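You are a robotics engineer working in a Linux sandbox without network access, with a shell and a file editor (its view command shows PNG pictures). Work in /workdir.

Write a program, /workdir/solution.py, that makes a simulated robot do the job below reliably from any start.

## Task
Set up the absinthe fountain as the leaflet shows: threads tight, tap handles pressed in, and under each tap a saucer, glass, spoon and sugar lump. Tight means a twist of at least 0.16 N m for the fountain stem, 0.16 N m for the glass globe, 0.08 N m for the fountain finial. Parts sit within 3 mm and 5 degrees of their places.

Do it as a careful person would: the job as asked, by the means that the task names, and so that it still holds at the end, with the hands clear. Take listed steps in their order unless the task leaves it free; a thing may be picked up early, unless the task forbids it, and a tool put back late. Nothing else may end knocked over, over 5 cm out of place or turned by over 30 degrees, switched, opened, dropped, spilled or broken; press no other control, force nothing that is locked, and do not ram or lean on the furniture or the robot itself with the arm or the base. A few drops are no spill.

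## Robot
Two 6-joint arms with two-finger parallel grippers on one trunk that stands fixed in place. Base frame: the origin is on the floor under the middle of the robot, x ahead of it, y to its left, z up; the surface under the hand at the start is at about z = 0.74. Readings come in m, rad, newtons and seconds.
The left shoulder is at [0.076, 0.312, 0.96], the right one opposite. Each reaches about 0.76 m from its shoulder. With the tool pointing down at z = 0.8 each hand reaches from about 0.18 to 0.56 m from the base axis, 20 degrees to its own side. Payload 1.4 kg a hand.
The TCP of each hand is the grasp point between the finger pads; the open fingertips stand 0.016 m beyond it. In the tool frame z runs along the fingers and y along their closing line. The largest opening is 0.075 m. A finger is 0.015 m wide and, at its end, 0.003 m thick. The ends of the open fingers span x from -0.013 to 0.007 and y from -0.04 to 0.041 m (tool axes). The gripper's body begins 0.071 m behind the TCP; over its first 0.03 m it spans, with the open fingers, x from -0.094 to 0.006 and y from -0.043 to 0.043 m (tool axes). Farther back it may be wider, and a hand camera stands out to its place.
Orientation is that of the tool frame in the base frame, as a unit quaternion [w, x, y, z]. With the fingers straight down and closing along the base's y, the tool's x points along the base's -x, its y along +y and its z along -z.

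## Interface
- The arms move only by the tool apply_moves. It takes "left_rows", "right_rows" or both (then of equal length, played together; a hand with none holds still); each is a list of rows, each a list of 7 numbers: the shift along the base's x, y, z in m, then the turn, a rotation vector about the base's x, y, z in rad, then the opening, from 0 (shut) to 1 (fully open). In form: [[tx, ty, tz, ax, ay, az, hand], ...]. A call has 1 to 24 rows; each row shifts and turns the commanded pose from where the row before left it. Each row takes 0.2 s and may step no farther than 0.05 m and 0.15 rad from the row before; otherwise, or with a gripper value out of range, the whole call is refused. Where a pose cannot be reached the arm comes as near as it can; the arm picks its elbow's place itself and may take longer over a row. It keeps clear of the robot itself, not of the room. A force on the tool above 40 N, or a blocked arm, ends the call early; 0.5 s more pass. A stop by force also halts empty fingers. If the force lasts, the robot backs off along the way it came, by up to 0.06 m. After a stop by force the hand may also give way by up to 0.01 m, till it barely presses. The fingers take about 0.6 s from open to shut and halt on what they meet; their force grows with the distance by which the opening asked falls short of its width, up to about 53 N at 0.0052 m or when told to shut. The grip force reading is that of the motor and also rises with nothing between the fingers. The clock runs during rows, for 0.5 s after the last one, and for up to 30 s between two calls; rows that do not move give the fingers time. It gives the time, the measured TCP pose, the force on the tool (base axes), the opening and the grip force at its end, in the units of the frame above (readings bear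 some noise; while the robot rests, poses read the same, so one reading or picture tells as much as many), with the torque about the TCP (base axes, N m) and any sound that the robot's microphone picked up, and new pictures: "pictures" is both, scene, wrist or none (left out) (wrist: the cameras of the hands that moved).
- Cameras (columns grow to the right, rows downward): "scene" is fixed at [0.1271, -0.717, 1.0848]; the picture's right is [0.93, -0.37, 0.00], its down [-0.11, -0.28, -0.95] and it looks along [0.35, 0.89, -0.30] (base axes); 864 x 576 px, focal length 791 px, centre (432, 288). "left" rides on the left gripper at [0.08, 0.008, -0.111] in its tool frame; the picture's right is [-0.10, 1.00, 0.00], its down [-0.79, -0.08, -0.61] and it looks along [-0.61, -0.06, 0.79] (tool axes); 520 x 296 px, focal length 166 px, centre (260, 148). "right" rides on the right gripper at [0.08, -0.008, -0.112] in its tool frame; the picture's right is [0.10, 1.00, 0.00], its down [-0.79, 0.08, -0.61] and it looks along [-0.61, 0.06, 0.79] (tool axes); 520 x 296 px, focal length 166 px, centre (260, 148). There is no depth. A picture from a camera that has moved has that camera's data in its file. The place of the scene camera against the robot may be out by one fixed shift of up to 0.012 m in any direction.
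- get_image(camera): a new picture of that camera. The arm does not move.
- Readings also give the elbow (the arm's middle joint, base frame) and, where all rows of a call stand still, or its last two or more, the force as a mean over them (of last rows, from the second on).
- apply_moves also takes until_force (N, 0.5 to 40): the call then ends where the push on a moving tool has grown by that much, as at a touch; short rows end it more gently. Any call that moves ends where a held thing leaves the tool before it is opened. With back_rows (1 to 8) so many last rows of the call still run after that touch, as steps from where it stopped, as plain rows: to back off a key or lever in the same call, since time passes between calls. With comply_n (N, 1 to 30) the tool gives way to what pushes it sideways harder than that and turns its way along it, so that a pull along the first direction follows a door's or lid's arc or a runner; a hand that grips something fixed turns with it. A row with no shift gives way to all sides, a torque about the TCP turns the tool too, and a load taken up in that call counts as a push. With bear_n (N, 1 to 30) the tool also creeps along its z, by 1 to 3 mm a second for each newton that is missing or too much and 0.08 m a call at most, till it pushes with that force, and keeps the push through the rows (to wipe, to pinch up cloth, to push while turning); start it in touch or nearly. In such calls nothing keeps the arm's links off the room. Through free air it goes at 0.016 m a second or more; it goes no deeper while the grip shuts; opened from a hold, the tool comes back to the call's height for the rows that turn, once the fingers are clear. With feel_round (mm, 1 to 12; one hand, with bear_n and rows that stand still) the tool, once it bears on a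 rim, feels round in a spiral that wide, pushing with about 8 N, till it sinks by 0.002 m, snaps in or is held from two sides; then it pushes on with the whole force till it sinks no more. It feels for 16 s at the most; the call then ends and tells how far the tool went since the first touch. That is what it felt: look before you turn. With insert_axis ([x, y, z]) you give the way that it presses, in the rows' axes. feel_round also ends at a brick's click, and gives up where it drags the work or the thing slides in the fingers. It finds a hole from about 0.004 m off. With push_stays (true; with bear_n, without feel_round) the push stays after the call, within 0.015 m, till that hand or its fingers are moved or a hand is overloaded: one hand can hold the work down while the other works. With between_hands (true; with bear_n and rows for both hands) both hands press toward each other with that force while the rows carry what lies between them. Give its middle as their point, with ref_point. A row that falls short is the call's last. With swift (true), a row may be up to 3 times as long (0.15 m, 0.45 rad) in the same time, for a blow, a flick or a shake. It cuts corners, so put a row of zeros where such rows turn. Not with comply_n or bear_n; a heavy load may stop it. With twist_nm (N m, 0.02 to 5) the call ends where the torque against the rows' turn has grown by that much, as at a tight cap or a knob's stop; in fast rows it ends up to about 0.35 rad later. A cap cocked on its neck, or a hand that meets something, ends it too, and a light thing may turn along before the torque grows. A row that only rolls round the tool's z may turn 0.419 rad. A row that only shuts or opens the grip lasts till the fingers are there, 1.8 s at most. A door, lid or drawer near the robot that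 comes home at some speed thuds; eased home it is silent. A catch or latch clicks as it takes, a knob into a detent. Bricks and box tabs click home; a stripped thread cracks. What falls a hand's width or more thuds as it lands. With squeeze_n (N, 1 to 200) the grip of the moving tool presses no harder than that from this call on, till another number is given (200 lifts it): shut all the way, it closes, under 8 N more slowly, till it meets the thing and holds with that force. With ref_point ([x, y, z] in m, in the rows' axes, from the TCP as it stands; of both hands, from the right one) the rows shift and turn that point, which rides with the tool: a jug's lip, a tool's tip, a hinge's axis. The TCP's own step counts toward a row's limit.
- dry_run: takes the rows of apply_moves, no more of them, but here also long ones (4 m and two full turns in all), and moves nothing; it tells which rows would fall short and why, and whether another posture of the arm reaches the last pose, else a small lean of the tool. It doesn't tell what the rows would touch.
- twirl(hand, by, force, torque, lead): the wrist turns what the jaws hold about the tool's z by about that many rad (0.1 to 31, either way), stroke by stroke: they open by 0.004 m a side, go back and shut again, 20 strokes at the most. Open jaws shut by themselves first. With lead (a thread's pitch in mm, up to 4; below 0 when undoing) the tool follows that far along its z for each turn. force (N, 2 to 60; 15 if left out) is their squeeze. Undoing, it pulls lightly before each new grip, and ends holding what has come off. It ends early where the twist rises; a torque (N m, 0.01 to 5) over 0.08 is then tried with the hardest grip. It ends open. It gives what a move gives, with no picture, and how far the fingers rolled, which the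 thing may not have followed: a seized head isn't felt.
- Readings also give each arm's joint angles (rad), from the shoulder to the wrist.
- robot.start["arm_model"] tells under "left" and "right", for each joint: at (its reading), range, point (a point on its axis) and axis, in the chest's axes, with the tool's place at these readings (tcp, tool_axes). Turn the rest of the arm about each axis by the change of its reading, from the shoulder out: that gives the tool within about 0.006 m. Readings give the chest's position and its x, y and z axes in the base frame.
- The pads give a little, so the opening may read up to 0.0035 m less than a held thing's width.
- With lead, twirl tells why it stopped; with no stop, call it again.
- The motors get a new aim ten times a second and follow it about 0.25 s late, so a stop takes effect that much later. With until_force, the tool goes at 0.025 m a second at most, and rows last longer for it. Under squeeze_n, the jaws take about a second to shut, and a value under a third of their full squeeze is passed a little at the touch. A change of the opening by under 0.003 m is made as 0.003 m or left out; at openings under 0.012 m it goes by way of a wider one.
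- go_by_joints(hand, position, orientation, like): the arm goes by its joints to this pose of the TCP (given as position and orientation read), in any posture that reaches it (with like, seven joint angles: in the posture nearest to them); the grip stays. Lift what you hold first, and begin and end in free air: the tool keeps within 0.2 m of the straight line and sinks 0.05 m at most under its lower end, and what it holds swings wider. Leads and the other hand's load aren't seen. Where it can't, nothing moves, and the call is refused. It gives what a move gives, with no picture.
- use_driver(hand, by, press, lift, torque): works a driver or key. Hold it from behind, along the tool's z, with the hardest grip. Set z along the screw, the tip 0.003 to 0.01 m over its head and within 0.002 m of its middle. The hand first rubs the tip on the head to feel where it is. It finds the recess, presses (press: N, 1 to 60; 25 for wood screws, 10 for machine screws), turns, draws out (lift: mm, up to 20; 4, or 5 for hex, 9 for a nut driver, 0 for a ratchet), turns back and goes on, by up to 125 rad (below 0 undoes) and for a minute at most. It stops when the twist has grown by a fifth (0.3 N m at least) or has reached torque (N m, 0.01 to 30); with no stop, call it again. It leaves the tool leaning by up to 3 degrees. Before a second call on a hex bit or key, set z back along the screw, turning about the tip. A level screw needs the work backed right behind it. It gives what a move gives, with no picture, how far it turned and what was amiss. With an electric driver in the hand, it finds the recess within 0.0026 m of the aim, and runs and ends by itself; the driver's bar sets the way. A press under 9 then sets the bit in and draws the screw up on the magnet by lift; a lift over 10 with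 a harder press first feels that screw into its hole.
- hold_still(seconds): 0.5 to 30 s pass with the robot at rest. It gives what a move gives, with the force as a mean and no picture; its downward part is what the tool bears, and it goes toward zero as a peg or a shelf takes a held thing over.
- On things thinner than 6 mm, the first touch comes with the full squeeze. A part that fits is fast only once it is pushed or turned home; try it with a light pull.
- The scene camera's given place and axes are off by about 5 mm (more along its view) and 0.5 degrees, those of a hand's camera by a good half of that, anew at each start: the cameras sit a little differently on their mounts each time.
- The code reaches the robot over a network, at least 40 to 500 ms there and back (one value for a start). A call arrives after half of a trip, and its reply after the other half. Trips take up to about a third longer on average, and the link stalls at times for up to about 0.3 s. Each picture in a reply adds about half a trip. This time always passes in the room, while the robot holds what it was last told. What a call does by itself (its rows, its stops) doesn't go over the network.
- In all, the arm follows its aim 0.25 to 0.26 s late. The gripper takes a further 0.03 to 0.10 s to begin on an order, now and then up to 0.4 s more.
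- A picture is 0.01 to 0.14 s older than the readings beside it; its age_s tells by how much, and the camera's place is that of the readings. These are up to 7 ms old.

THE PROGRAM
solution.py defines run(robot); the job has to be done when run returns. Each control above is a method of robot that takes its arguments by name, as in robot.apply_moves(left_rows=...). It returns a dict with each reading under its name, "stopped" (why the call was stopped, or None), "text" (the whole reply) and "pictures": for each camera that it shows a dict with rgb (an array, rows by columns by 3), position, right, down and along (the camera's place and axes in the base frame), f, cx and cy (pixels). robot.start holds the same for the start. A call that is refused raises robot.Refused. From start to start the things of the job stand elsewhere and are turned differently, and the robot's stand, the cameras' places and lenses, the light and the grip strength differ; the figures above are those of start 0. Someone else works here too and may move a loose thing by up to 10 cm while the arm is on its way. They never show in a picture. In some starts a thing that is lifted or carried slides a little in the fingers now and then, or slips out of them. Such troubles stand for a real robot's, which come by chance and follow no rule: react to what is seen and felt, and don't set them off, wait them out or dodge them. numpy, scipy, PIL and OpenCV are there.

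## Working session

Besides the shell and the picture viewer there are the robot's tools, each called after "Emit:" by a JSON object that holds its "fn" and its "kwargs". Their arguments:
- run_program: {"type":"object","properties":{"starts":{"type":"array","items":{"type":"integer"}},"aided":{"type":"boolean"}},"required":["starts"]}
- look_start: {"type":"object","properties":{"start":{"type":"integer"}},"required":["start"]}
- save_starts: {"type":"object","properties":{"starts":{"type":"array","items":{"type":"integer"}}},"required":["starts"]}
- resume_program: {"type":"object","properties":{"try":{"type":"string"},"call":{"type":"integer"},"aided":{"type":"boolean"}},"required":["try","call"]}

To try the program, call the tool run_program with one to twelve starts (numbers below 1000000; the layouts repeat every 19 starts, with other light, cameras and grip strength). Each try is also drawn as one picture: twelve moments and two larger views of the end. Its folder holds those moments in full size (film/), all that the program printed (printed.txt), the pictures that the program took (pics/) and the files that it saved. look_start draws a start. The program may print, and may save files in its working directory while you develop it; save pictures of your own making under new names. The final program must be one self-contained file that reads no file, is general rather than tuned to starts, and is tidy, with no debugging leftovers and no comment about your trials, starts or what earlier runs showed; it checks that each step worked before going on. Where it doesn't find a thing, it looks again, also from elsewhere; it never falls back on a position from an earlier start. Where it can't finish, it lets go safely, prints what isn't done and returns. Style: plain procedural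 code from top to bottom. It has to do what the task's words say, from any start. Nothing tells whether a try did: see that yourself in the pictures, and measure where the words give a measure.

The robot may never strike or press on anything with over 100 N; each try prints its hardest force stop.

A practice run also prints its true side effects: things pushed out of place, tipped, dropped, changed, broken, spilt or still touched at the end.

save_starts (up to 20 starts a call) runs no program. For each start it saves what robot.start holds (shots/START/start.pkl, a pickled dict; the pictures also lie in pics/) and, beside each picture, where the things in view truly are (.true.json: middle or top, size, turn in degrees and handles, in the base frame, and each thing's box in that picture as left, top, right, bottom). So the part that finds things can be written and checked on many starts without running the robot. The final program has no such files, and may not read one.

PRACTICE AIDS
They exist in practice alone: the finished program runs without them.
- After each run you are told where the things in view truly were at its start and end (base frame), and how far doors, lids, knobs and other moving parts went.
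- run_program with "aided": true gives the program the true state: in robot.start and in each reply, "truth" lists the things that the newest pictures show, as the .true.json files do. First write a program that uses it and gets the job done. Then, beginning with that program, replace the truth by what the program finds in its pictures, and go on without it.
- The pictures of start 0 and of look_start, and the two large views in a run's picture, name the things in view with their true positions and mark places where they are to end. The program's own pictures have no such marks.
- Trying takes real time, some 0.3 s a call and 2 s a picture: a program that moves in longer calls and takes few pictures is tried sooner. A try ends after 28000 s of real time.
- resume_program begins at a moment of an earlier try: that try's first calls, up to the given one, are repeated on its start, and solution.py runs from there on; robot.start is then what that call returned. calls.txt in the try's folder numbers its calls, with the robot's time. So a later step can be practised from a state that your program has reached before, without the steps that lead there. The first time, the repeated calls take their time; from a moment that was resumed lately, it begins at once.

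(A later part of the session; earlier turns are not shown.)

Emit:
{"fn": "run_program", "kwargs": {"starts": [38,42,47,56,57,58,59,60,61,62,63,64], "aided": true}}

```text
start 38: the program ran to its end; ended at 3870 s after 2297 calls; force stops 0; side effects: none; picture: runs/047_start38/film.png
truly, at the start (base frame, m): marble plinth middle [0.481, 0.239, 0.756], turned -88.0 degrees; tap bar middle [0.37, 0.23, 0.777], turned -90.0 degrees; rubber washer middle [0.358, 0.446, 0.757], turned -112.0 degrees; ice guard middle [0.486, -0.133, 0.796], turned -138.0 degrees; fountain lid middle [0.501, -0.024, 0.758], turned -90.0 degrees; bistro saucer middle [0.39, 0.774, 0.75], turned 50.0 degrees; absinthe glass middle [0.652, 0.642, 0.802], turned 125.0 degrees; absinthe spoon middle [0.481, 0.603, 0.753], turned -168.0 degrees; sugar lump middle [0.381, -0.181, 0.752], turned -136.0 degrees; bistro saucer middle [0.534, 0.718, 0.75], turned -86.0 degrees; absinthe glass middle [0.668, 0.755, 0.802], turned 88.0 degrees; absinthe spoon middle [0.498, 0.525, 0.753], turned -168.0 degrees; sugar lump middle [0.363, -0.21, 0.752], turned -106.0 degrees; fountain stem middle [0.629, 0.508, 0.759], turned 24.0 degrees; glass globe middle [0.631, -0.15, 0.797], turned 84.0 degrees; fountain finial middle [0.313, 0.112, 0.751], turned 42.0 degrees
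truly, at the end (base frame, m): marble plinth middle [0.481, 0.239, 0.756], turned -88.0 degrees; tap bar middle [0.482, 0.239, 0.975], turned -89.0 degrees; rubber washer middle [0.482, 0.239, 0.99], turned -139.0 degrees; fountain lid middle [0.48, 0.239, 1.142], turned -124.0 degrees; bistro saucer middle [0.485, 0.122, 0.765], turned -14.0 degrees; absinthe glass middle [0.486, 0.123, 0.822], turned 124.0 degrees; absinthe spoon middle [0.455, 0.12, 0.886], turned -179.0 degrees; sugar lump middle [0.477, 0.356, 0.895], turned -90.0 degrees; bistro saucer middle [0.477, 0.356, 0.765], turned -133.0 degrees; absinthe glass middle [0.478, 0.356, 0.822], turned 11.0 degrees; absinthe spoon middle [0.445, 0.355, 0.886], turned -178.0 degrees; sugar lump middle [0.486, 0.121, 0.895], turned -89.0 degrees; fountain stem middle [0.481, 0.239, 0.88], turned 172.0 degrees; glass globe middle [0.481, 0.239, 1.061], turned 98.0 degrees; fountain finial middle [0.48, 0.239, 1.168], turned 126.0 degrees; tap handle middle [0.484, 0.153, 0.996], turned 90.0 degrees
The fountain is set up.

start 42: the program ran to its end; ended at 1911 s after 1072 calls; force stops 0; side effects: none; picture: runs/047_start42/film.png
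truly, at the start (base frame, m): marble plinth middle [0.45, 0.18, 0.756], turned -90.0 degrees; tap bar middle [0.341, 0.241, 0.777], turned -85.0 degrees; rubber washer middle [0.315, 0.44, 0.757], turned -53.0 degrees; ice guard middle [0.432, -0.213, 0.796], turned 78.0 degrees; fountain lid middle [0.464, -0.113, 0.758], turned -109.0 degrees; bistro saucer middle [0.341, 0.671, 0.75], turned -97.0 degrees; absinthe glass middle [0.608, 0.469, 0.802], turned -120.0 degrees; absinthe spoon middle [0.455, 0.553, 0.753], turned -178.0 degrees; sugar lump middle [0.307, -0.285, 0.752], turned -108.0 degrees; bistro saucer middle [0.498, 0.706, 0.75], turned -65.0 degrees; absinthe glass middle [0.628, 0.684, 0.802], turned 86.0 degrees; absinthe spoon middle [0.458, 0.473, 0.753], turned -178.0 degrees; sugar lump middle [0.305, -0.319, 0.752], turned -78.0 degrees; fountain stem middle [0.628, 0.45, 0.76], turned -100.0 degrees; glass globe middle [0.654, -0.164, 0.797], turned 143.0 degrees; fountain finial middle [0.435, -0.026, 0.751], turned -153.0 degrees
truly, at the end (base frame, m): marble plinth middle [0.45, 0.18, 0.756], turned -90.0 degrees; tap bar middle [0.45, 0.18, 0.975], turned -89.0 degrees; ice guard middle [0.432, -0.213, 0.796], turned 78.0 degrees; fountain lid middle [0.464, -0.113, 0.758], turned -109.0 degrees; bistro saucer middle [0.341, 0.671, 0.75], turned -97.0 degrees; absinthe glass middle [0.468, 0.623, 0.802], turned -66.0 degrees; absinthe spoon middle [0.455, 0.553, 0.753], turned -178.0 degrees; sugar lump middle [0.307, -0.285, 0.752], turned -108.0 degrees; bistro saucer middle [0.498, 0.706, 0.75], turned -65.0 degrees; absinthe glass middle [0.628, 0.684, 0.802], turned 86.0 degrees; absinthe spoon middle [0.458, 0.473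, 0.753], turned -178.0 degrees; sugar lump middle [0.305, -0.319, 0.752], turned -78.0 degrees; fountain stem middle [0.45, 0.18, 0.88], turned 14.0 degrees; glass globe middle [0.45, 0.18, 1.061], turned 104.0 degrees; tap handle middle [0.449, 0.266, 0.996], turned 90.0 degrees; tap handle middle [0.451, 0.094, 0.996], turned 90.0 degrees
Stopped: no clear way for the right arm.
Not done: guard, finial, lid, saucer 1, saucer 2, glass 1, glass 2, spoon 1, spoon 2, sugar 1, sugar 2.

start 47: the program ran to its end; ended at 1576 s after 755 calls; force stops 0; side effects: none; picture: runs/047_start47/film.png
truly, at the start (base frame, m): marble plinth middle [0.428, 0.284, 0.756], turned 89.0 degrees; tap bar middle [0.32, 0.23, 0.777], turned -90.0 degrees; rubber washer middle [0.32, 0.455, 0.757], turned -90.0 degrees; ice guard middle [0.575, -0.257, 0.796], turned -54.0 degrees; fountain lid middle [0.47, -0.016, 0.758], turned -130.0 degrees; bistro saucer middle [0.326, 0.73, 0.75], turned 49.0 degrees; absinthe glass middle [0.612, 0.529, 0.802], turned -97.0 degrees; absinthe spoon middle [0.443, 0.6, 0.753], turned -180.0 degrees; sugar lump middle [0.33, -0.223, 0.752], turned -105.0 degrees; bistro saucer middle [0.485, 0.72, 0.75], turned -90.0 degrees; absinthe glass middle [0.619, 0.685, 0.802], turned -90.0 degrees; absinthe spoon middle [0.443, 0.52, 0.753], turned -180.0 degrees; sugar lump middle [0.33, -0.257, 0.752], turned -75.0 degrees; fountain stem middle [0.616, 0.773, 0.755], turned 31.0 degrees; glass globe middle [0.652, -0.073, 0.797], turned -25.0 degrees; fountain finial middle [0.529, -0.117, 0.751], turned -162.0 degrees
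truly, at the end (base frame, m): marble plinth middle [0.428, 0.284, 0.756], turned 89.0 degrees; tap bar middle [0.32, 0.23, 0.777], turned -90.0 degrees; rubber washer middle [0.32, 0.455, 0.757], turned -90.0 degrees; ice guard middle [0.575, -0.257, 0.796], turned -54.0 degrees; fountain lid middle [0.47, -0.016, 0.758], turned -130.0 degrees; bistro saucer middle [0.326, 0.73, 0.75], turned 49.0 degrees; absinthe glass middle [0.616, 0.529, 0.802], turned -98.0 degrees; absinthe spoon middle [0.55, 0.615, 0.76], turned 147.0 degrees; sugar lump middle [0.33, -0.223, 0.752], turned -105.0 degrees; bistro saucer middle [0.498, 0.726, 0.75], turned -102.0 degrees; absinthe glass middle [0.622, 0.685, 0.802], turned -91.0 degrees; absinthe spoon middle [0.555, 0.465, 0.752], turned 9.0 degrees; sugar lump middle [0.33, -0.257, 0.752], turned -75.0 degrees; fountain stem middle [0.594, 0.614, 0.76], turned -5.0 degrees; glass globe middle [0.652, -0.073, 0.797], turned -25.0 degrees; fountain finial middle [0.529, -0.117, 0.751], turned -162.0 degrees
Stopped: the stem could not be reached.
Not done: stem, bar, washer, globe, handle 1, handle 2, guard, finial, lid, saucer 1, saucer 2, glass 1, glass 2, spoon 1, spoon 2, sugar 1, sugar 2.

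start 56: the program ran to its end; ended at 3666 s after 2204 calls; force stops 0; side effects: none; picture: runs/047_start56/film.png
truly, at the start (base frame, m): marble plinth middle [0.393, 0.266, 0.756], turned -84.0 degrees; tap bar middle [0.262, 0.212, 0.777], turned -92.0 degrees; rubber washer middle [0.25, 0.408, 0.757], turned -97.0 degrees; ice guard middle [0.437, -0.261, 0.796], turned -172.0 degrees; fountain lid middle [0.36, -0.027, 0.758], turned 148.0 degrees; bistro saucer middle [0.28, 0.75, 0.75], turned -30.0 degrees; absinthe glass middle [0.542, 0.624, 0.802], turned -84.0 degrees; absinthe spoon middle [0.388, 0.611, 0.753], turned -177.0 degrees; sugar lump middle [0.326, -0.159, 0.752], turned -96.0 degrees; bistro saucer middle [0.432, 0.744, 0.75], turned -93.0 degrees; absinthe glass middle [0.579, 0.72, 0.802], turned 100.0 degrees; absinthe spoon middle [0.392, 0.531, 0.753], turned -177.0 degrees; sugar lump middle [0.331, -0.193, 0.752], turned -66.0 degrees; fountain stem middle [0.602, 0.51, 0.86], turned 175.0 degrees; glass globe middle [0.621, -0.075, 0.797], turned -80.0 degrees; fountain finial middle [0.481, -0.102, 0.751], turned -75.0 degrees
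truly, at the end (base frame, m): marble plinth middle [0.393, 0.266, 0.756], turned -85.0 degrees; tap bar middle [0.393, 0.265, 0.975], turned -84.0 degrees; fountain lid middle [0.392, 0.264, 1.142], turned 125.0 degrees; bistro saucer middle [0.403, 0.15, 0.765], turned -60.0 degrees; absinthe glass middle [0.404, 0.149, 0.822], turned -110.0 degrees; absinthe spoon middle [0.349, 0.383, 0.886], turned -174.0 degrees; sugar lump middle [0.38, 0.384, 0.895], turned 96.0 degrees; bistro saucer middle [0.381, 0.385, 0.765], turned -179.0 degrees; absinthe glass middle [0.38, 0.385, 0.822], turned 37.0 degrees; absinthe spoon middle [0.371, 0.145, 0.886], turned -175.0 degrees; sugar lump middle [0.402, 0.148, 0.895], turned 96.0 degrees; fountain stem middle [0.393, 0.266, 0.88], turned 137.0 degrees; glass globe middle [0.393, 0.266, 1.061], turned 23.0 degrees; fountain finial middle [0.392, 0.264, 1.168], turned -159.0 degrees; tap handle middle [0.402, 0.18, 0.996], turned 96.0 degrees; tap handle middle [0.384, 0.351, 0.996], turned 96.0 degrees
The fountain is set up.

start 57: the program ran to its end; ended at 3821 s after 2159 calls; force stops 0; side effects: none; picture: runs/047_start57/film.png
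truly, at the start (base frame, m): marble plinth middle [0.481, 0.239, 0.756], turned -88.0 degrees; tap bar middle [0.37, 0.23, 0.777], turned -90.0 degrees; rubber washer middle [0.358, 0.446, 0.757], turned -112.0 degrees; ice guard middle [0.486, -0.133, 0.796], turned -138.0 degrees; fountain lid middle [0.501, -0.024, 0.758], turned -90.0 degrees; bistro saucer middle [0.39, 0.774, 0.75], turned 50.0 degrees; absinthe glass middle [0.652, 0.642, 0.802], turned 125.0 degrees; absinthe spoon middle [0.481, 0.603, 0.753], turned -168.0 degrees; sugar lump middle [0.381, -0.181, 0.752], turned -136.0 degrees; bistro saucer middle [0.534, 0.718, 0.75], turned -86.0 degrees; absinthe glass middle [0.668, 0.755, 0.802], turned 88.0 degrees; absinthe spoon middle [0.498, 0.525, 0.753], turned -168.0 degrees; sugar lump middle [0.363, -0.21, 0.752], turned -106.0 degrees; fountain stem middle [0.629, 0.508, 0.759], turned 24.0 degrees; glass globe middle [0.631, -0.15, 0.797], turned 84.0 degrees; fountain finial middle [0.313, 0.112, 0.751], turned 42.0 degrees
truly, at the end (base frame, m): marble plinth middle [0.481, 0.239, 0.756], turned -88.0 degrees; tap bar middle [0.482, 0.239, 0.975], turned -89.0 degrees; rubber washer middle [0.482, 0.239, 0.99], turned -156.0 degrees; fountain lid middle [0.48, 0.239, 1.142], turned -110.0 degrees; bistro saucer middle [0.486, 0.12, 0.765], turned -14.0 degrees; absinthe glass middle [0.486, 0.12, 0.822], turned 123.0 degrees; absinthe spoon middle [0.445, 0.355, 0.886], turned -178.0 degrees; sugar lump middle [0.477, 0.357, 0.895], turned -88.0 degrees; bistro saucer middle [0.476, 0.356, 0.765], turned -93.0 degrees; absinthe glass middle [0.476, 0.356, 0.822], turned 19.0 degrees; absinthe spoon middle [0.454, 0.119,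 0.886], turned -179.0 degrees; sugar lump middle [0.486, 0.121, 0.895], turned 1.0 degrees; fountain stem middle [0.481, 0.239, 0.88], turned -81.0 degrees; glass globe middle [0.481, 0.239, 1.061], turned 97.0 degrees; fountain finial middle [0.48, 0.239, 1.168], turned 123.0 degrees; tap handle middle [0.483, 0.153, 0.996], turned 94.0 degrees
The fountain is set up.

start 58: the program ran to its end; ended at 3571 s after 2205 calls; force stops 0; side effects: none; picture: runs/047_start58/film.png
truly, at the start (base frame, m): marble plinth middle [0.492, 0.233, 0.756], turned -90.0 degrees; tap bar middle [0.341, 0.214, 0.777], turned -90.0 degrees; rubber washer middle [0.346, 0.426, 0.757], turned -81.0 degrees; ice guard middle [0.595, -0.063, 0.796], turned 95.0 degrees; fountain lid middle [0.482, -0.031, 0.758], turned -32.0 degrees; bistro saucer middle [0.348, 0.733, 0.75], turned 97.0 degrees; absinthe glass middle [0.642, 0.68, 0.802], turned 104.0 degrees; absinthe spoon middle [0.471, 0.603, 0.753], turned 177.0 degrees; sugar lump middle [0.459, -0.26, 0.752], turned -135.0 degrees; bistro saucer middle [0.499, 0.732, 0.75], turned 138.0 degrees; absinthe glass middle [0.655, 0.778, 0.802], turned -13.0 degrees; absinthe spoon middle [0.468, 0.523, 0.753], turned 177.0 degrees; sugar lump middle [0.442, -0.29, 0.752], turned -105.0 degrees; fountain stem middle [0.649, 0.481, 0.76], turned -57.0 degrees; glass globe middle [0.7, -0.074, 0.81], turned -86.0 degrees; fountain finial middle [0.419, -0.176, 0.751], turned -164.0 degrees
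truly, at the end (base frame, m): marble plinth middle [0.492, 0.233, 0.756], turned -90.0 degrees; tap bar middle [0.493, 0.233, 0.975], turned -90.0 degrees; fountain lid middle [0.492, 0.234, 1.142], turned -54.0 degrees; bistro saucer middle [0.493, 0.117, 0.765], turned 23.0 degrees; absinthe glass middle [0.492, 0.117, 0.822], turned 79.0 degrees; absinthe spoon middle [0.461, 0.35, 0.886], turned -180.0 degrees; sugar lump middle [0.493, 0.351, 0.895], turned -90.0 degrees; bistro saucer middle [0.491, 0.352, 0.765], turned 77.0 degrees; absinthe glass middle [0.492, 0.352, 0.822], turned -68.0 degrees; absinthe spoon middle [0.462, 0.116, 0.886], turned -179.0 degrees; sugar lump middle [0.492, 0.117, 0.895], turned 1.0 degrees; fountain stem middle [0.492, 0.233, 0.88], turned 131.0 degrees; glass globe middle [0.492, 0.233, 1.061], turned -69.0 degrees; fountain finial middle [0.492, 0.234, 1.168], turned -156.0 degrees; tap handle middle [0.494, 0.147, 0.996], turned 91.0 degrees; tap handle middle [0.492, 0.319, 0.996], turned 91.0 degrees
The fountain is set up.

start 59: the program ran to its end; ended at 4482 s after 2525 calls; force stops 0; side effects: none; picture: runs/047_start59/film.png
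truly, at the start (base frame, m): marble plinth middle [0.384, 0.313, 0.756], turned 89.0 degrees; tap bar middle [0.265, 0.303, 0.777], turned -96.0 degrees; rubber washer middle [0.27, 0.568, 0.757], turned -106.0 degrees; ice guard middle [0.469, -0.048, 0.796], turned -29.0 degrees; fountain lid middle [0.529, -0.15, 0.758], turned -60.0 degrees; bistro saucer middle [0.29, 0.831, 0.75], turned -85.0 degrees; absinthe glass middle [0.614, 0.667, 0.802], turned 5.0 degrees; absinthe spoon middle [0.405, 0.665, 0.753], turned -178.0 degrees; sugar lump middle [0.307, -0.164, 0.752], turned -109.0 degrees; bistro saucer middle [0.481, 0.818, 0.75], turned -101.0 degrees; absinthe glass middle [0.602, 0.807, 0.802], turned -65.0 degrees; absinthe spoon middle [0.408, 0.585, 0.753], turned -178.0 degrees; sugar lump middle [0.305, -0.198, 0.752], turned -79.0 degrees; fountain stem middle [0.571, 0.59, 0.76], turned -96.0 degrees; glass globe middle [0.636, 0.047, 0.797], turned -7.0 degrees; fountain finial middle [0.415, -0.141, 0.751], turned -52.0 degrees
truly, at the end (base frame, m): marble plinth middle [0.383, 0.312, 0.756], turned 89.0 degrees; tap bar middle [0.382, 0.313, 0.975], turned -91.0 degrees; fountain lid middle [0.382, 0.312, 1.142], turned -8.0 degrees; bistro saucer middle [0.379, 0.195, 0.765], turned -133.0 degrees; absinthe glass middle [0.378, 0.195, 0.822], turned 48.0 degrees; absinthe spoon middle [0.354, 0.43, 0.886], turned 180.0 degrees; sugar lump middle [0.385, 0.429, 0.895], turned 90.0 degrees; bistro saucer middle [0.385, 0.43, 0.765], turned 157.0 degrees; absinthe glass middle [0.386, 0.431, 0.822], turned -126.0 degrees; absinthe spoon middle [0.347, 0.196, 0.886], turned 179.0 degrees; sugar lump middle [0.377, 0.194, 0.895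], turned 88.0 degrees; fountain stem middle [0.383, 0.312, 0.88], turned 68.0 degrees; glass globe middle [0.383, 0.312, 1.061], turned 40.0 degrees; fountain finial middle [0.382, 0.312, 1.168], turned -113.0 degrees; tap handle middle [0.382, 0.227, 0.996], turned 89.0 degrees; tap handle middle [0.383, 0.399, 0.996], turned 90.0 degrees
Stopped: there is no spot to put the sugar 1 down.
Not done: sugar 1.

start 60: the program ran to its end; ended at 4391 s after 2294 calls; force stops 0; side effects: none; picture: runs/047_start60/film.png
truly, at the start (base frame, m): marble plinth middle [0.444, 0.275, 0.756], turned -93.0 degrees; tap bar middle [0.307, 0.257, 0.777], turned -102.0 degrees; rubber washer middle [0.306, 0.457, 0.757], turned -79.0 degrees; ice guard middle [0.455, -0.071, 0.796], turned 166.0 degrees; fountain lid middle [0.538, -0.276, 0.758], turned -125.0 degrees; bistro saucer middle [0.341, 0.729, 0.75], turned 118.0 degrees; absinthe glass middle [0.629, 0.566, 0.802], turned 93.0 degrees; absinthe spoon middle [0.494, 0.593, 0.753], turned 169.0 degrees; sugar lump middle [0.374, -0.245, 0.752], turned -130.0 degrees; bistro saucer middle [0.49, 0.728, 0.75], turned -174.0 degrees; absinthe glass middle [0.608, 0.681, 0.802], turned 0.0 degrees; absinthe spoon middle [0.479, 0.514, 0.753], turned 169.0 degrees; sugar lump middle [0.359, -0.276, 0.752], turned -100.0 degrees; fountain stem middle [0.685, 0.487, 0.86], turned -84.0 degrees; glass globe middle [0.624, -0.062, 0.81], turned -96.0 degrees; fountain finial middle [0.304, 0.069, 0.751], turned 120.0 degrees
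truly, at the end (base frame, m): marble plinth middle [0.444, 0.276, 0.756], turned -93.0 degrees; tap bar middle [0.445, 0.275, 0.975], turned -93.0 degrees; fountain lid middle [0.444, 0.276, 1.142], turned -89.0 degrees; bistro saucer middle [0.437, 0.158, 0.765], turned 50.0 degrees; absinthe glass middle [0.452, 0.392, 0.822], turned 83.0 degrees; absinthe spoon middle [0.406, 0.16, 0.886], turned 177.0 degrees; sugar lump middle [0.452, 0.393, 0.895], turned 88.0 degrees; bistro saucer middle [0.451, 0.393, 0.765], turned 176.0 degrees; absinthe glass middle [0.438, 0.158, 0.822], turned -51.0 degrees; absinthe spoon middle [0.421, 0.395, 0.886], turned 178.0 degrees; sugar lump middle [0.437, 0.159, 0.895], turned -2.0 degrees; fountain stem middle [0.444, 0.276, 0.88], turned -102.0 degrees; glass globe middle [0.444, 0.276, 1.061], turned -65.0 degrees; fountain finial middle [0.444, 0.276, 1.168], turned 126.0 degrees; tap handle middle [0.44, 0.189, 0.996], turned 87.0 degrees; tap handle middle [0.449, 0.361, 0.996], turned 87.0 degrees
The fountain is set up.

start 61: the program ran to its end; ended at 1445 s after 796 calls; force stops 0; side effects: none; picture: runs/047_start61/film.png
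truly, at the start (base frame, m): marble plinth middle [0.45, 0.18, 0.756], turned -90.0 degrees; tap bar middle [0.341, 0.241, 0.777], turned -85.0 degrees; rubber washer middle [0.315, 0.44, 0.757], turned -53.0 degrees; ice guard middle [0.432, -0.213, 0.796], turned 78.0 degrees; fountain lid middle [0.464, -0.113, 0.758], turned -109.0 degrees; bistro saucer middle [0.341, 0.671, 0.75], turned -97.0 degrees; absinthe glass middle [0.608, 0.469, 0.802], turned -120.0 degrees; absinthe spoon middle [0.455, 0.553, 0.753], turned -178.0 degrees; sugar lump middle [0.307, -0.285, 0.752], turned -108.0 degrees; bistro saucer middle [0.498, 0.706, 0.75], turned -65.0 degrees; absinthe glass middle [0.628, 0.684, 0.802], turned 86.0 degrees; absinthe spoon middle [0.458, 0.473, 0.753], turned -178.0 degrees; sugar lump middle [0.305, -0.319, 0.752], turned -78.0 degrees; fountain stem middle [0.628, 0.45, 0.76], turned -100.0 degrees; glass globe middle [0.654, -0.164, 0.797], turned 143.0 degrees; fountain finial middle [0.435, -0.026, 0.751], turned -153.0 degrees
truly, at the end (base frame, m): marble plinth middle [0.45, 0.18, 0.756], turned -90.0 degrees; tap bar middle [0.384, -0.186, 0.758], turned -95.0 degrees; rubber washer middle [0.315, 0.44, 0.757], turned -53.0 degrees; ice guard middle [0.596, -0.259, 0.796], turned 78.0 degrees; fountain lid middle [0.317, 0.512, 0.758], turned -36.0 degrees; bistro saucer middle [0.341, 0.671, 0.75], turned -97.0 degrees; absinthe glass middle [0.46, 0.605, 0.802], turned -121.0 degrees; absinthe spoon middle [0.455, 0.553, 0.753], turned -178.0 degrees; sugar lump middle [0.519, -0.366, 0.748], turned 135.0 degrees; bistro saucer middle [0.498, 0.706, 0.75], turned -65.0 degrees; absinthe glass middle [0.628, 0.684,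 0.802], turned 86.0 degrees; absinthe spoon middle [0.458, 0.473, 0.753], turned -178.0 degrees; sugar lump middle [0.575, -0.367, 0.748], turned -46.0 degrees; fountain stem middle [0.45, 0.18, 0.88], turned -178.0 degrees; glass globe middle [0.654, -0.164, 0.797], turned 143.0 degrees; fountain finial middle [0.295, 0.381, 0.751], turned 124.0 degrees
()>1000 or LOST[0]>LOST[1]: raise RuntimeError('cpu')
                                                    ^^^^^^^^^^^^^^^^^^^^^^^^^
RuntimeError: cpu

start 62: the program ran to its end; ended at 4081 s after 2323 calls; force stops 0; side effects: none; picture: runs/047_start62/film.png
truly, at the start (base frame, m): marble plinth middle [0.481, 0.224, 0.756], turned -90.0 degrees; tap bar middle [0.351, 0.246, 0.777], turned -85.0 degrees; rubber washer middle [0.35, 0.442, 0.757], turned -110.0 degrees; ice guard middle [0.468, -0.293, 0.796], turned 174.0 degrees; fountain lid middle [0.493, -0.024, 0.758], turned -107.0 degrees; bistro saucer middle [0.417, 0.741, 0.75], turned -84.0 degrees; absinthe glass middle [0.665, 0.591, 0.802], turned 6.0 degrees; absinthe spoon middle [0.526, 0.564, 0.753], turned 178.0 degrees; sugar lump middle [0.474, -0.186, 0.752], turned -92.0 degrees; bistro saucer middle [0.547, 0.713, 0.75], turned -97.0 degrees; absinthe glass middle [0.67, 0.727, 0.802], turned 0.0 degrees; absinthe spoon middle [0.523, 0.484, 0.753], turned 178.0 degrees; sugar lump middle [0.482, -0.219, 0.752], turned -62.0 degrees; fountain stem middle [0.718, 0.498, 0.86], turned -155.0 degrees; glass globe middle [0.679, -0.152, 0.797], turned 169.0 degrees; fountain finial middle [0.545, -0.116, 0.751], turned -4.0 degrees
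truly, at the end (base frame, m): marble plinth middle [0.481, 0.225, 0.756], turned -91.0 degrees; tap bar middle [0.48, 0.225, 0.975], turned -91.0 degrees; fountain lid middle [0.48, 0.224, 1.142], turned -130.0 degrees; bistro saucer middle [0.482, 0.341, 0.765], turned -176.0 degrees; absinthe glass middle [0.481, 0.342, 0.822], turned -15.0 degrees; absinthe spoon middle [0.448, 0.107, 0.886], turned 179.0 degrees; sugar lump middle [0.482, 0.342, 0.895], turned 89.0 degrees; bistro saucer middle [0.479, 0.105, 0.765], turned -124.0 degrees; absinthe glass middle [0.48, 0.105, 0.822], turned -47.0 degrees; absinthe spoon middle [0.45, 0.342, 0.886], turned -180.0 degrees; sugar lump middle [0.479, 0.106, 0.895], turned 89.0 degrees; fountain stem middle [0.481, 0.225, 0.88], turned -171.0 degrees; glass globe middle [0.481, 0.225, 1.061], turned -133.0 degrees; fountain finial middle [0.48, 0.224, 1.168], turned 113.0 degrees; tap handle middle [0.482, 0.311, 0.996], turned 90.0 degrees; service coupe middle [0.4, -0.55, 0.799], turned -90.0 degrees
The fountain is set up.

start 63: the program ran to its end; ended at 3656 s after 2024 calls; force stops 0; side effects: none; picture: runs/047_start63/film.png
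truly, at the start (base frame, m): marble plinth middle [0.428, 0.261, 0.756], turned -89.0 degrees; tap bar middle [0.32, 0.272, 0.777], turned -88.0 degrees; rubber washer middle [0.312, 0.476, 0.757], turned -101.0 degrees; ice guard middle [0.485, -0.05, 0.796], turned 23.0 degrees; fountain lid middle [0.489, -0.145, 0.758], turned -9.0 degrees; bistro saucer middle [0.302, 0.702, 0.75], turned 97.0 degrees; absinthe glass middle [0.59, 0.603, 0.802], turned 105.0 degrees; absinthe spoon middle [0.447, 0.585, 0.753], turned 178.0 degrees; sugar lump middle [0.323, -0.24, 0.752], turned -80.0 degrees; bistro saucer middle [0.49, 0.738, 0.75], turned -104.0 degrees; absinthe glass middle [0.643, 0.713, 0.802], turned 162.0 degrees; absinthe spoon middle [0.444, 0.505, 0.753], turned 178.0 degrees; sugar lump middle [0.338, -0.27, 0.752], turned -50.0 degrees; fountain stem middle [0.633, 0.492, 0.86], turned -97.0 degrees; glass globe middle [0.607, -0.061, 0.81], turned -87.0 degrees; fountain finial middle [0.556, -0.268, 0.751], turned 1.0 degrees
truly, at the end (base frame, m): marble plinth middle [0.427, 0.261, 0.756], turned -89.0 degrees; tap bar middle [0.428, 0.261, 0.975], turned -89.0 degrees; fountain lid middle [0.426, 0.261, 1.142], turned 2.0 degrees; bistro saucer middle [0.429, 0.144, 0.765], turned -14.0 degrees; absinthe glass middle [0.428, 0.145, 0.822], turned 60.0 degrees; absinthe spoon middle [0.396, 0.143, 0.886], turned -179.0 degrees; sugar lump middle [0.427, 0.381, 0.895], turned 89.0 degrees; bistro saucer middle [0.425, 0.379, 0.765], turned -113.0 degrees; absinthe glass middle [0.426, 0.379, 0.822], turned 91.0 degrees; absinthe spoon middle [0.396, 0.38, 0.886], turned -180.0 degrees; sugar lump middle [0.429, 0.143, 0.895], turned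 91.0 degrees; fountain stem middle [0.427, 0.261, 0.88], turned -146.0 degrees; glass globe middle [0.427, 0.261, 1.061], turned -60.0 degrees; fountain finial middle [0.426, 0.261, 1.168], turned 117.0 degrees; tap handle middle [0.426, 0.347, 0.996], turned 91.0 degrees; tap handle middle [0.43, 0.175, 0.996], turned 91.0 degrees
The fountain is set up.

start 64: the program ran to its end; ended at 4215 s after 2409 calls; force stops 0; side effects: none; picture: runs/047_start64/film.png
truly, at the start (base frame, m): marble plinth middle [0.377, 0.149, 0.756], turned -89.0 degrees; tap bar middle [0.269, 0.203, 0.777], turned -88.0 degrees; rubber washer middle [0.281, 0.442, 0.757], turned -88.0 degrees; ice guard middle [0.379, -0.206, 0.796], turned 140.0 degrees; fountain lid middle [0.403, -0.087, 0.758], turned -84.0 degrees; bistro saucer middle [0.298, 0.659, 0.75], turned 92.0 degrees; absinthe glass middle [0.596, 0.569, 0.802], turned -106.0 degrees; absinthe spoon middle [0.411, 0.517, 0.753], turned 179.0 degrees; sugar lump middle [0.272, -0.257, 0.752], turned -116.0 degrees; bistro saucer middle [0.444, 0.69, 0.75], turned -81.0 degrees; absinthe glass middle [0.584, 0.676, 0.802], turned -91.0 degrees; absinthe spoon middle [0.409, 0.437, 0.753], turned 179.0 degrees; sugar lump middle [0.266, -0.29, 0.752], turned -86.0 degrees; fountain stem middle [0.619, 0.447, 0.86], turned -122.0 degrees; glass globe middle [0.525, -0.212, 0.797], turned 170.0 degrees; fountain finial middle [0.627, -0.338, 0.751], turned -2.0 degrees
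truly, at the end (base frame, m): marble plinth middle [0.37, 0.148, 0.756], turned -91.0 degrees; tap bar middle [0.37, 0.149, 0.975], turned -91.0 degrees; rubber washer middle [0.37, 0.149, 0.99], turned -179.0 degrees; fountain lid middle [0.37, 0.149, 1.142], turned -113.0 degrees; bistro saucer middle [0.367, 0.03, 0.765], turned 2.0 degrees; absinthe glass middle [0.372, 0.264, 0.822], turned 148.0 degrees; absinthe spoon middle [0.336, 0.032, 0.886], turned 179.0 degrees; sugar lump middle [0.373, 0.266, 0.895], turned -90.0 degrees; bistro saucer middle [0.374, 0.265, 0.765], turned -146.0 degrees; absinthe glass middle [0.367, 0.031, 0.822], turned -98.0 degrees; absinthe spoon middle [0.34, 0.267, 0.886], turned 180.0 degrees; sugar lump middle [0.368, 0.031, 0.895], turned -1.0 degrees; fountain stem middle [0.37, 0.148, 0.88], turned -147.0 degrees; glass globe middle [0.37, 0.148, 1.061], turned -133.0 degrees; tap handle middle [0.372, 0.235, 0.996], turned 91.0 degrees; service coupe middle [0.3, -0.6, 0.799], turned -90.0 degrees
The fountain is set up.
```

```bash
cd /workdir; wc -l src/*.py; ls runs | tail -15
```

```text
   206 src/arm.py
   120 src/calib.py
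   266 src/find.py
   305 src/grip.py
   509 src/handle.py
    14 src/head.py
   245 src/job.py
   102 src/kin.py
   190 src/look.py
    95 src/parts.py
   240 src/plan.py
    38 src/seats.py
   218 src/sight.py
   162 src/solid.py
    46 src/survey.py
  2756 total
046_start11
046_start5
046_start9
047_start38
047_start42
047_start47
047_start56
047_start57
047_start58
047_start59
047_start60
047_start61
047_start62
047_start63
047_start64
```

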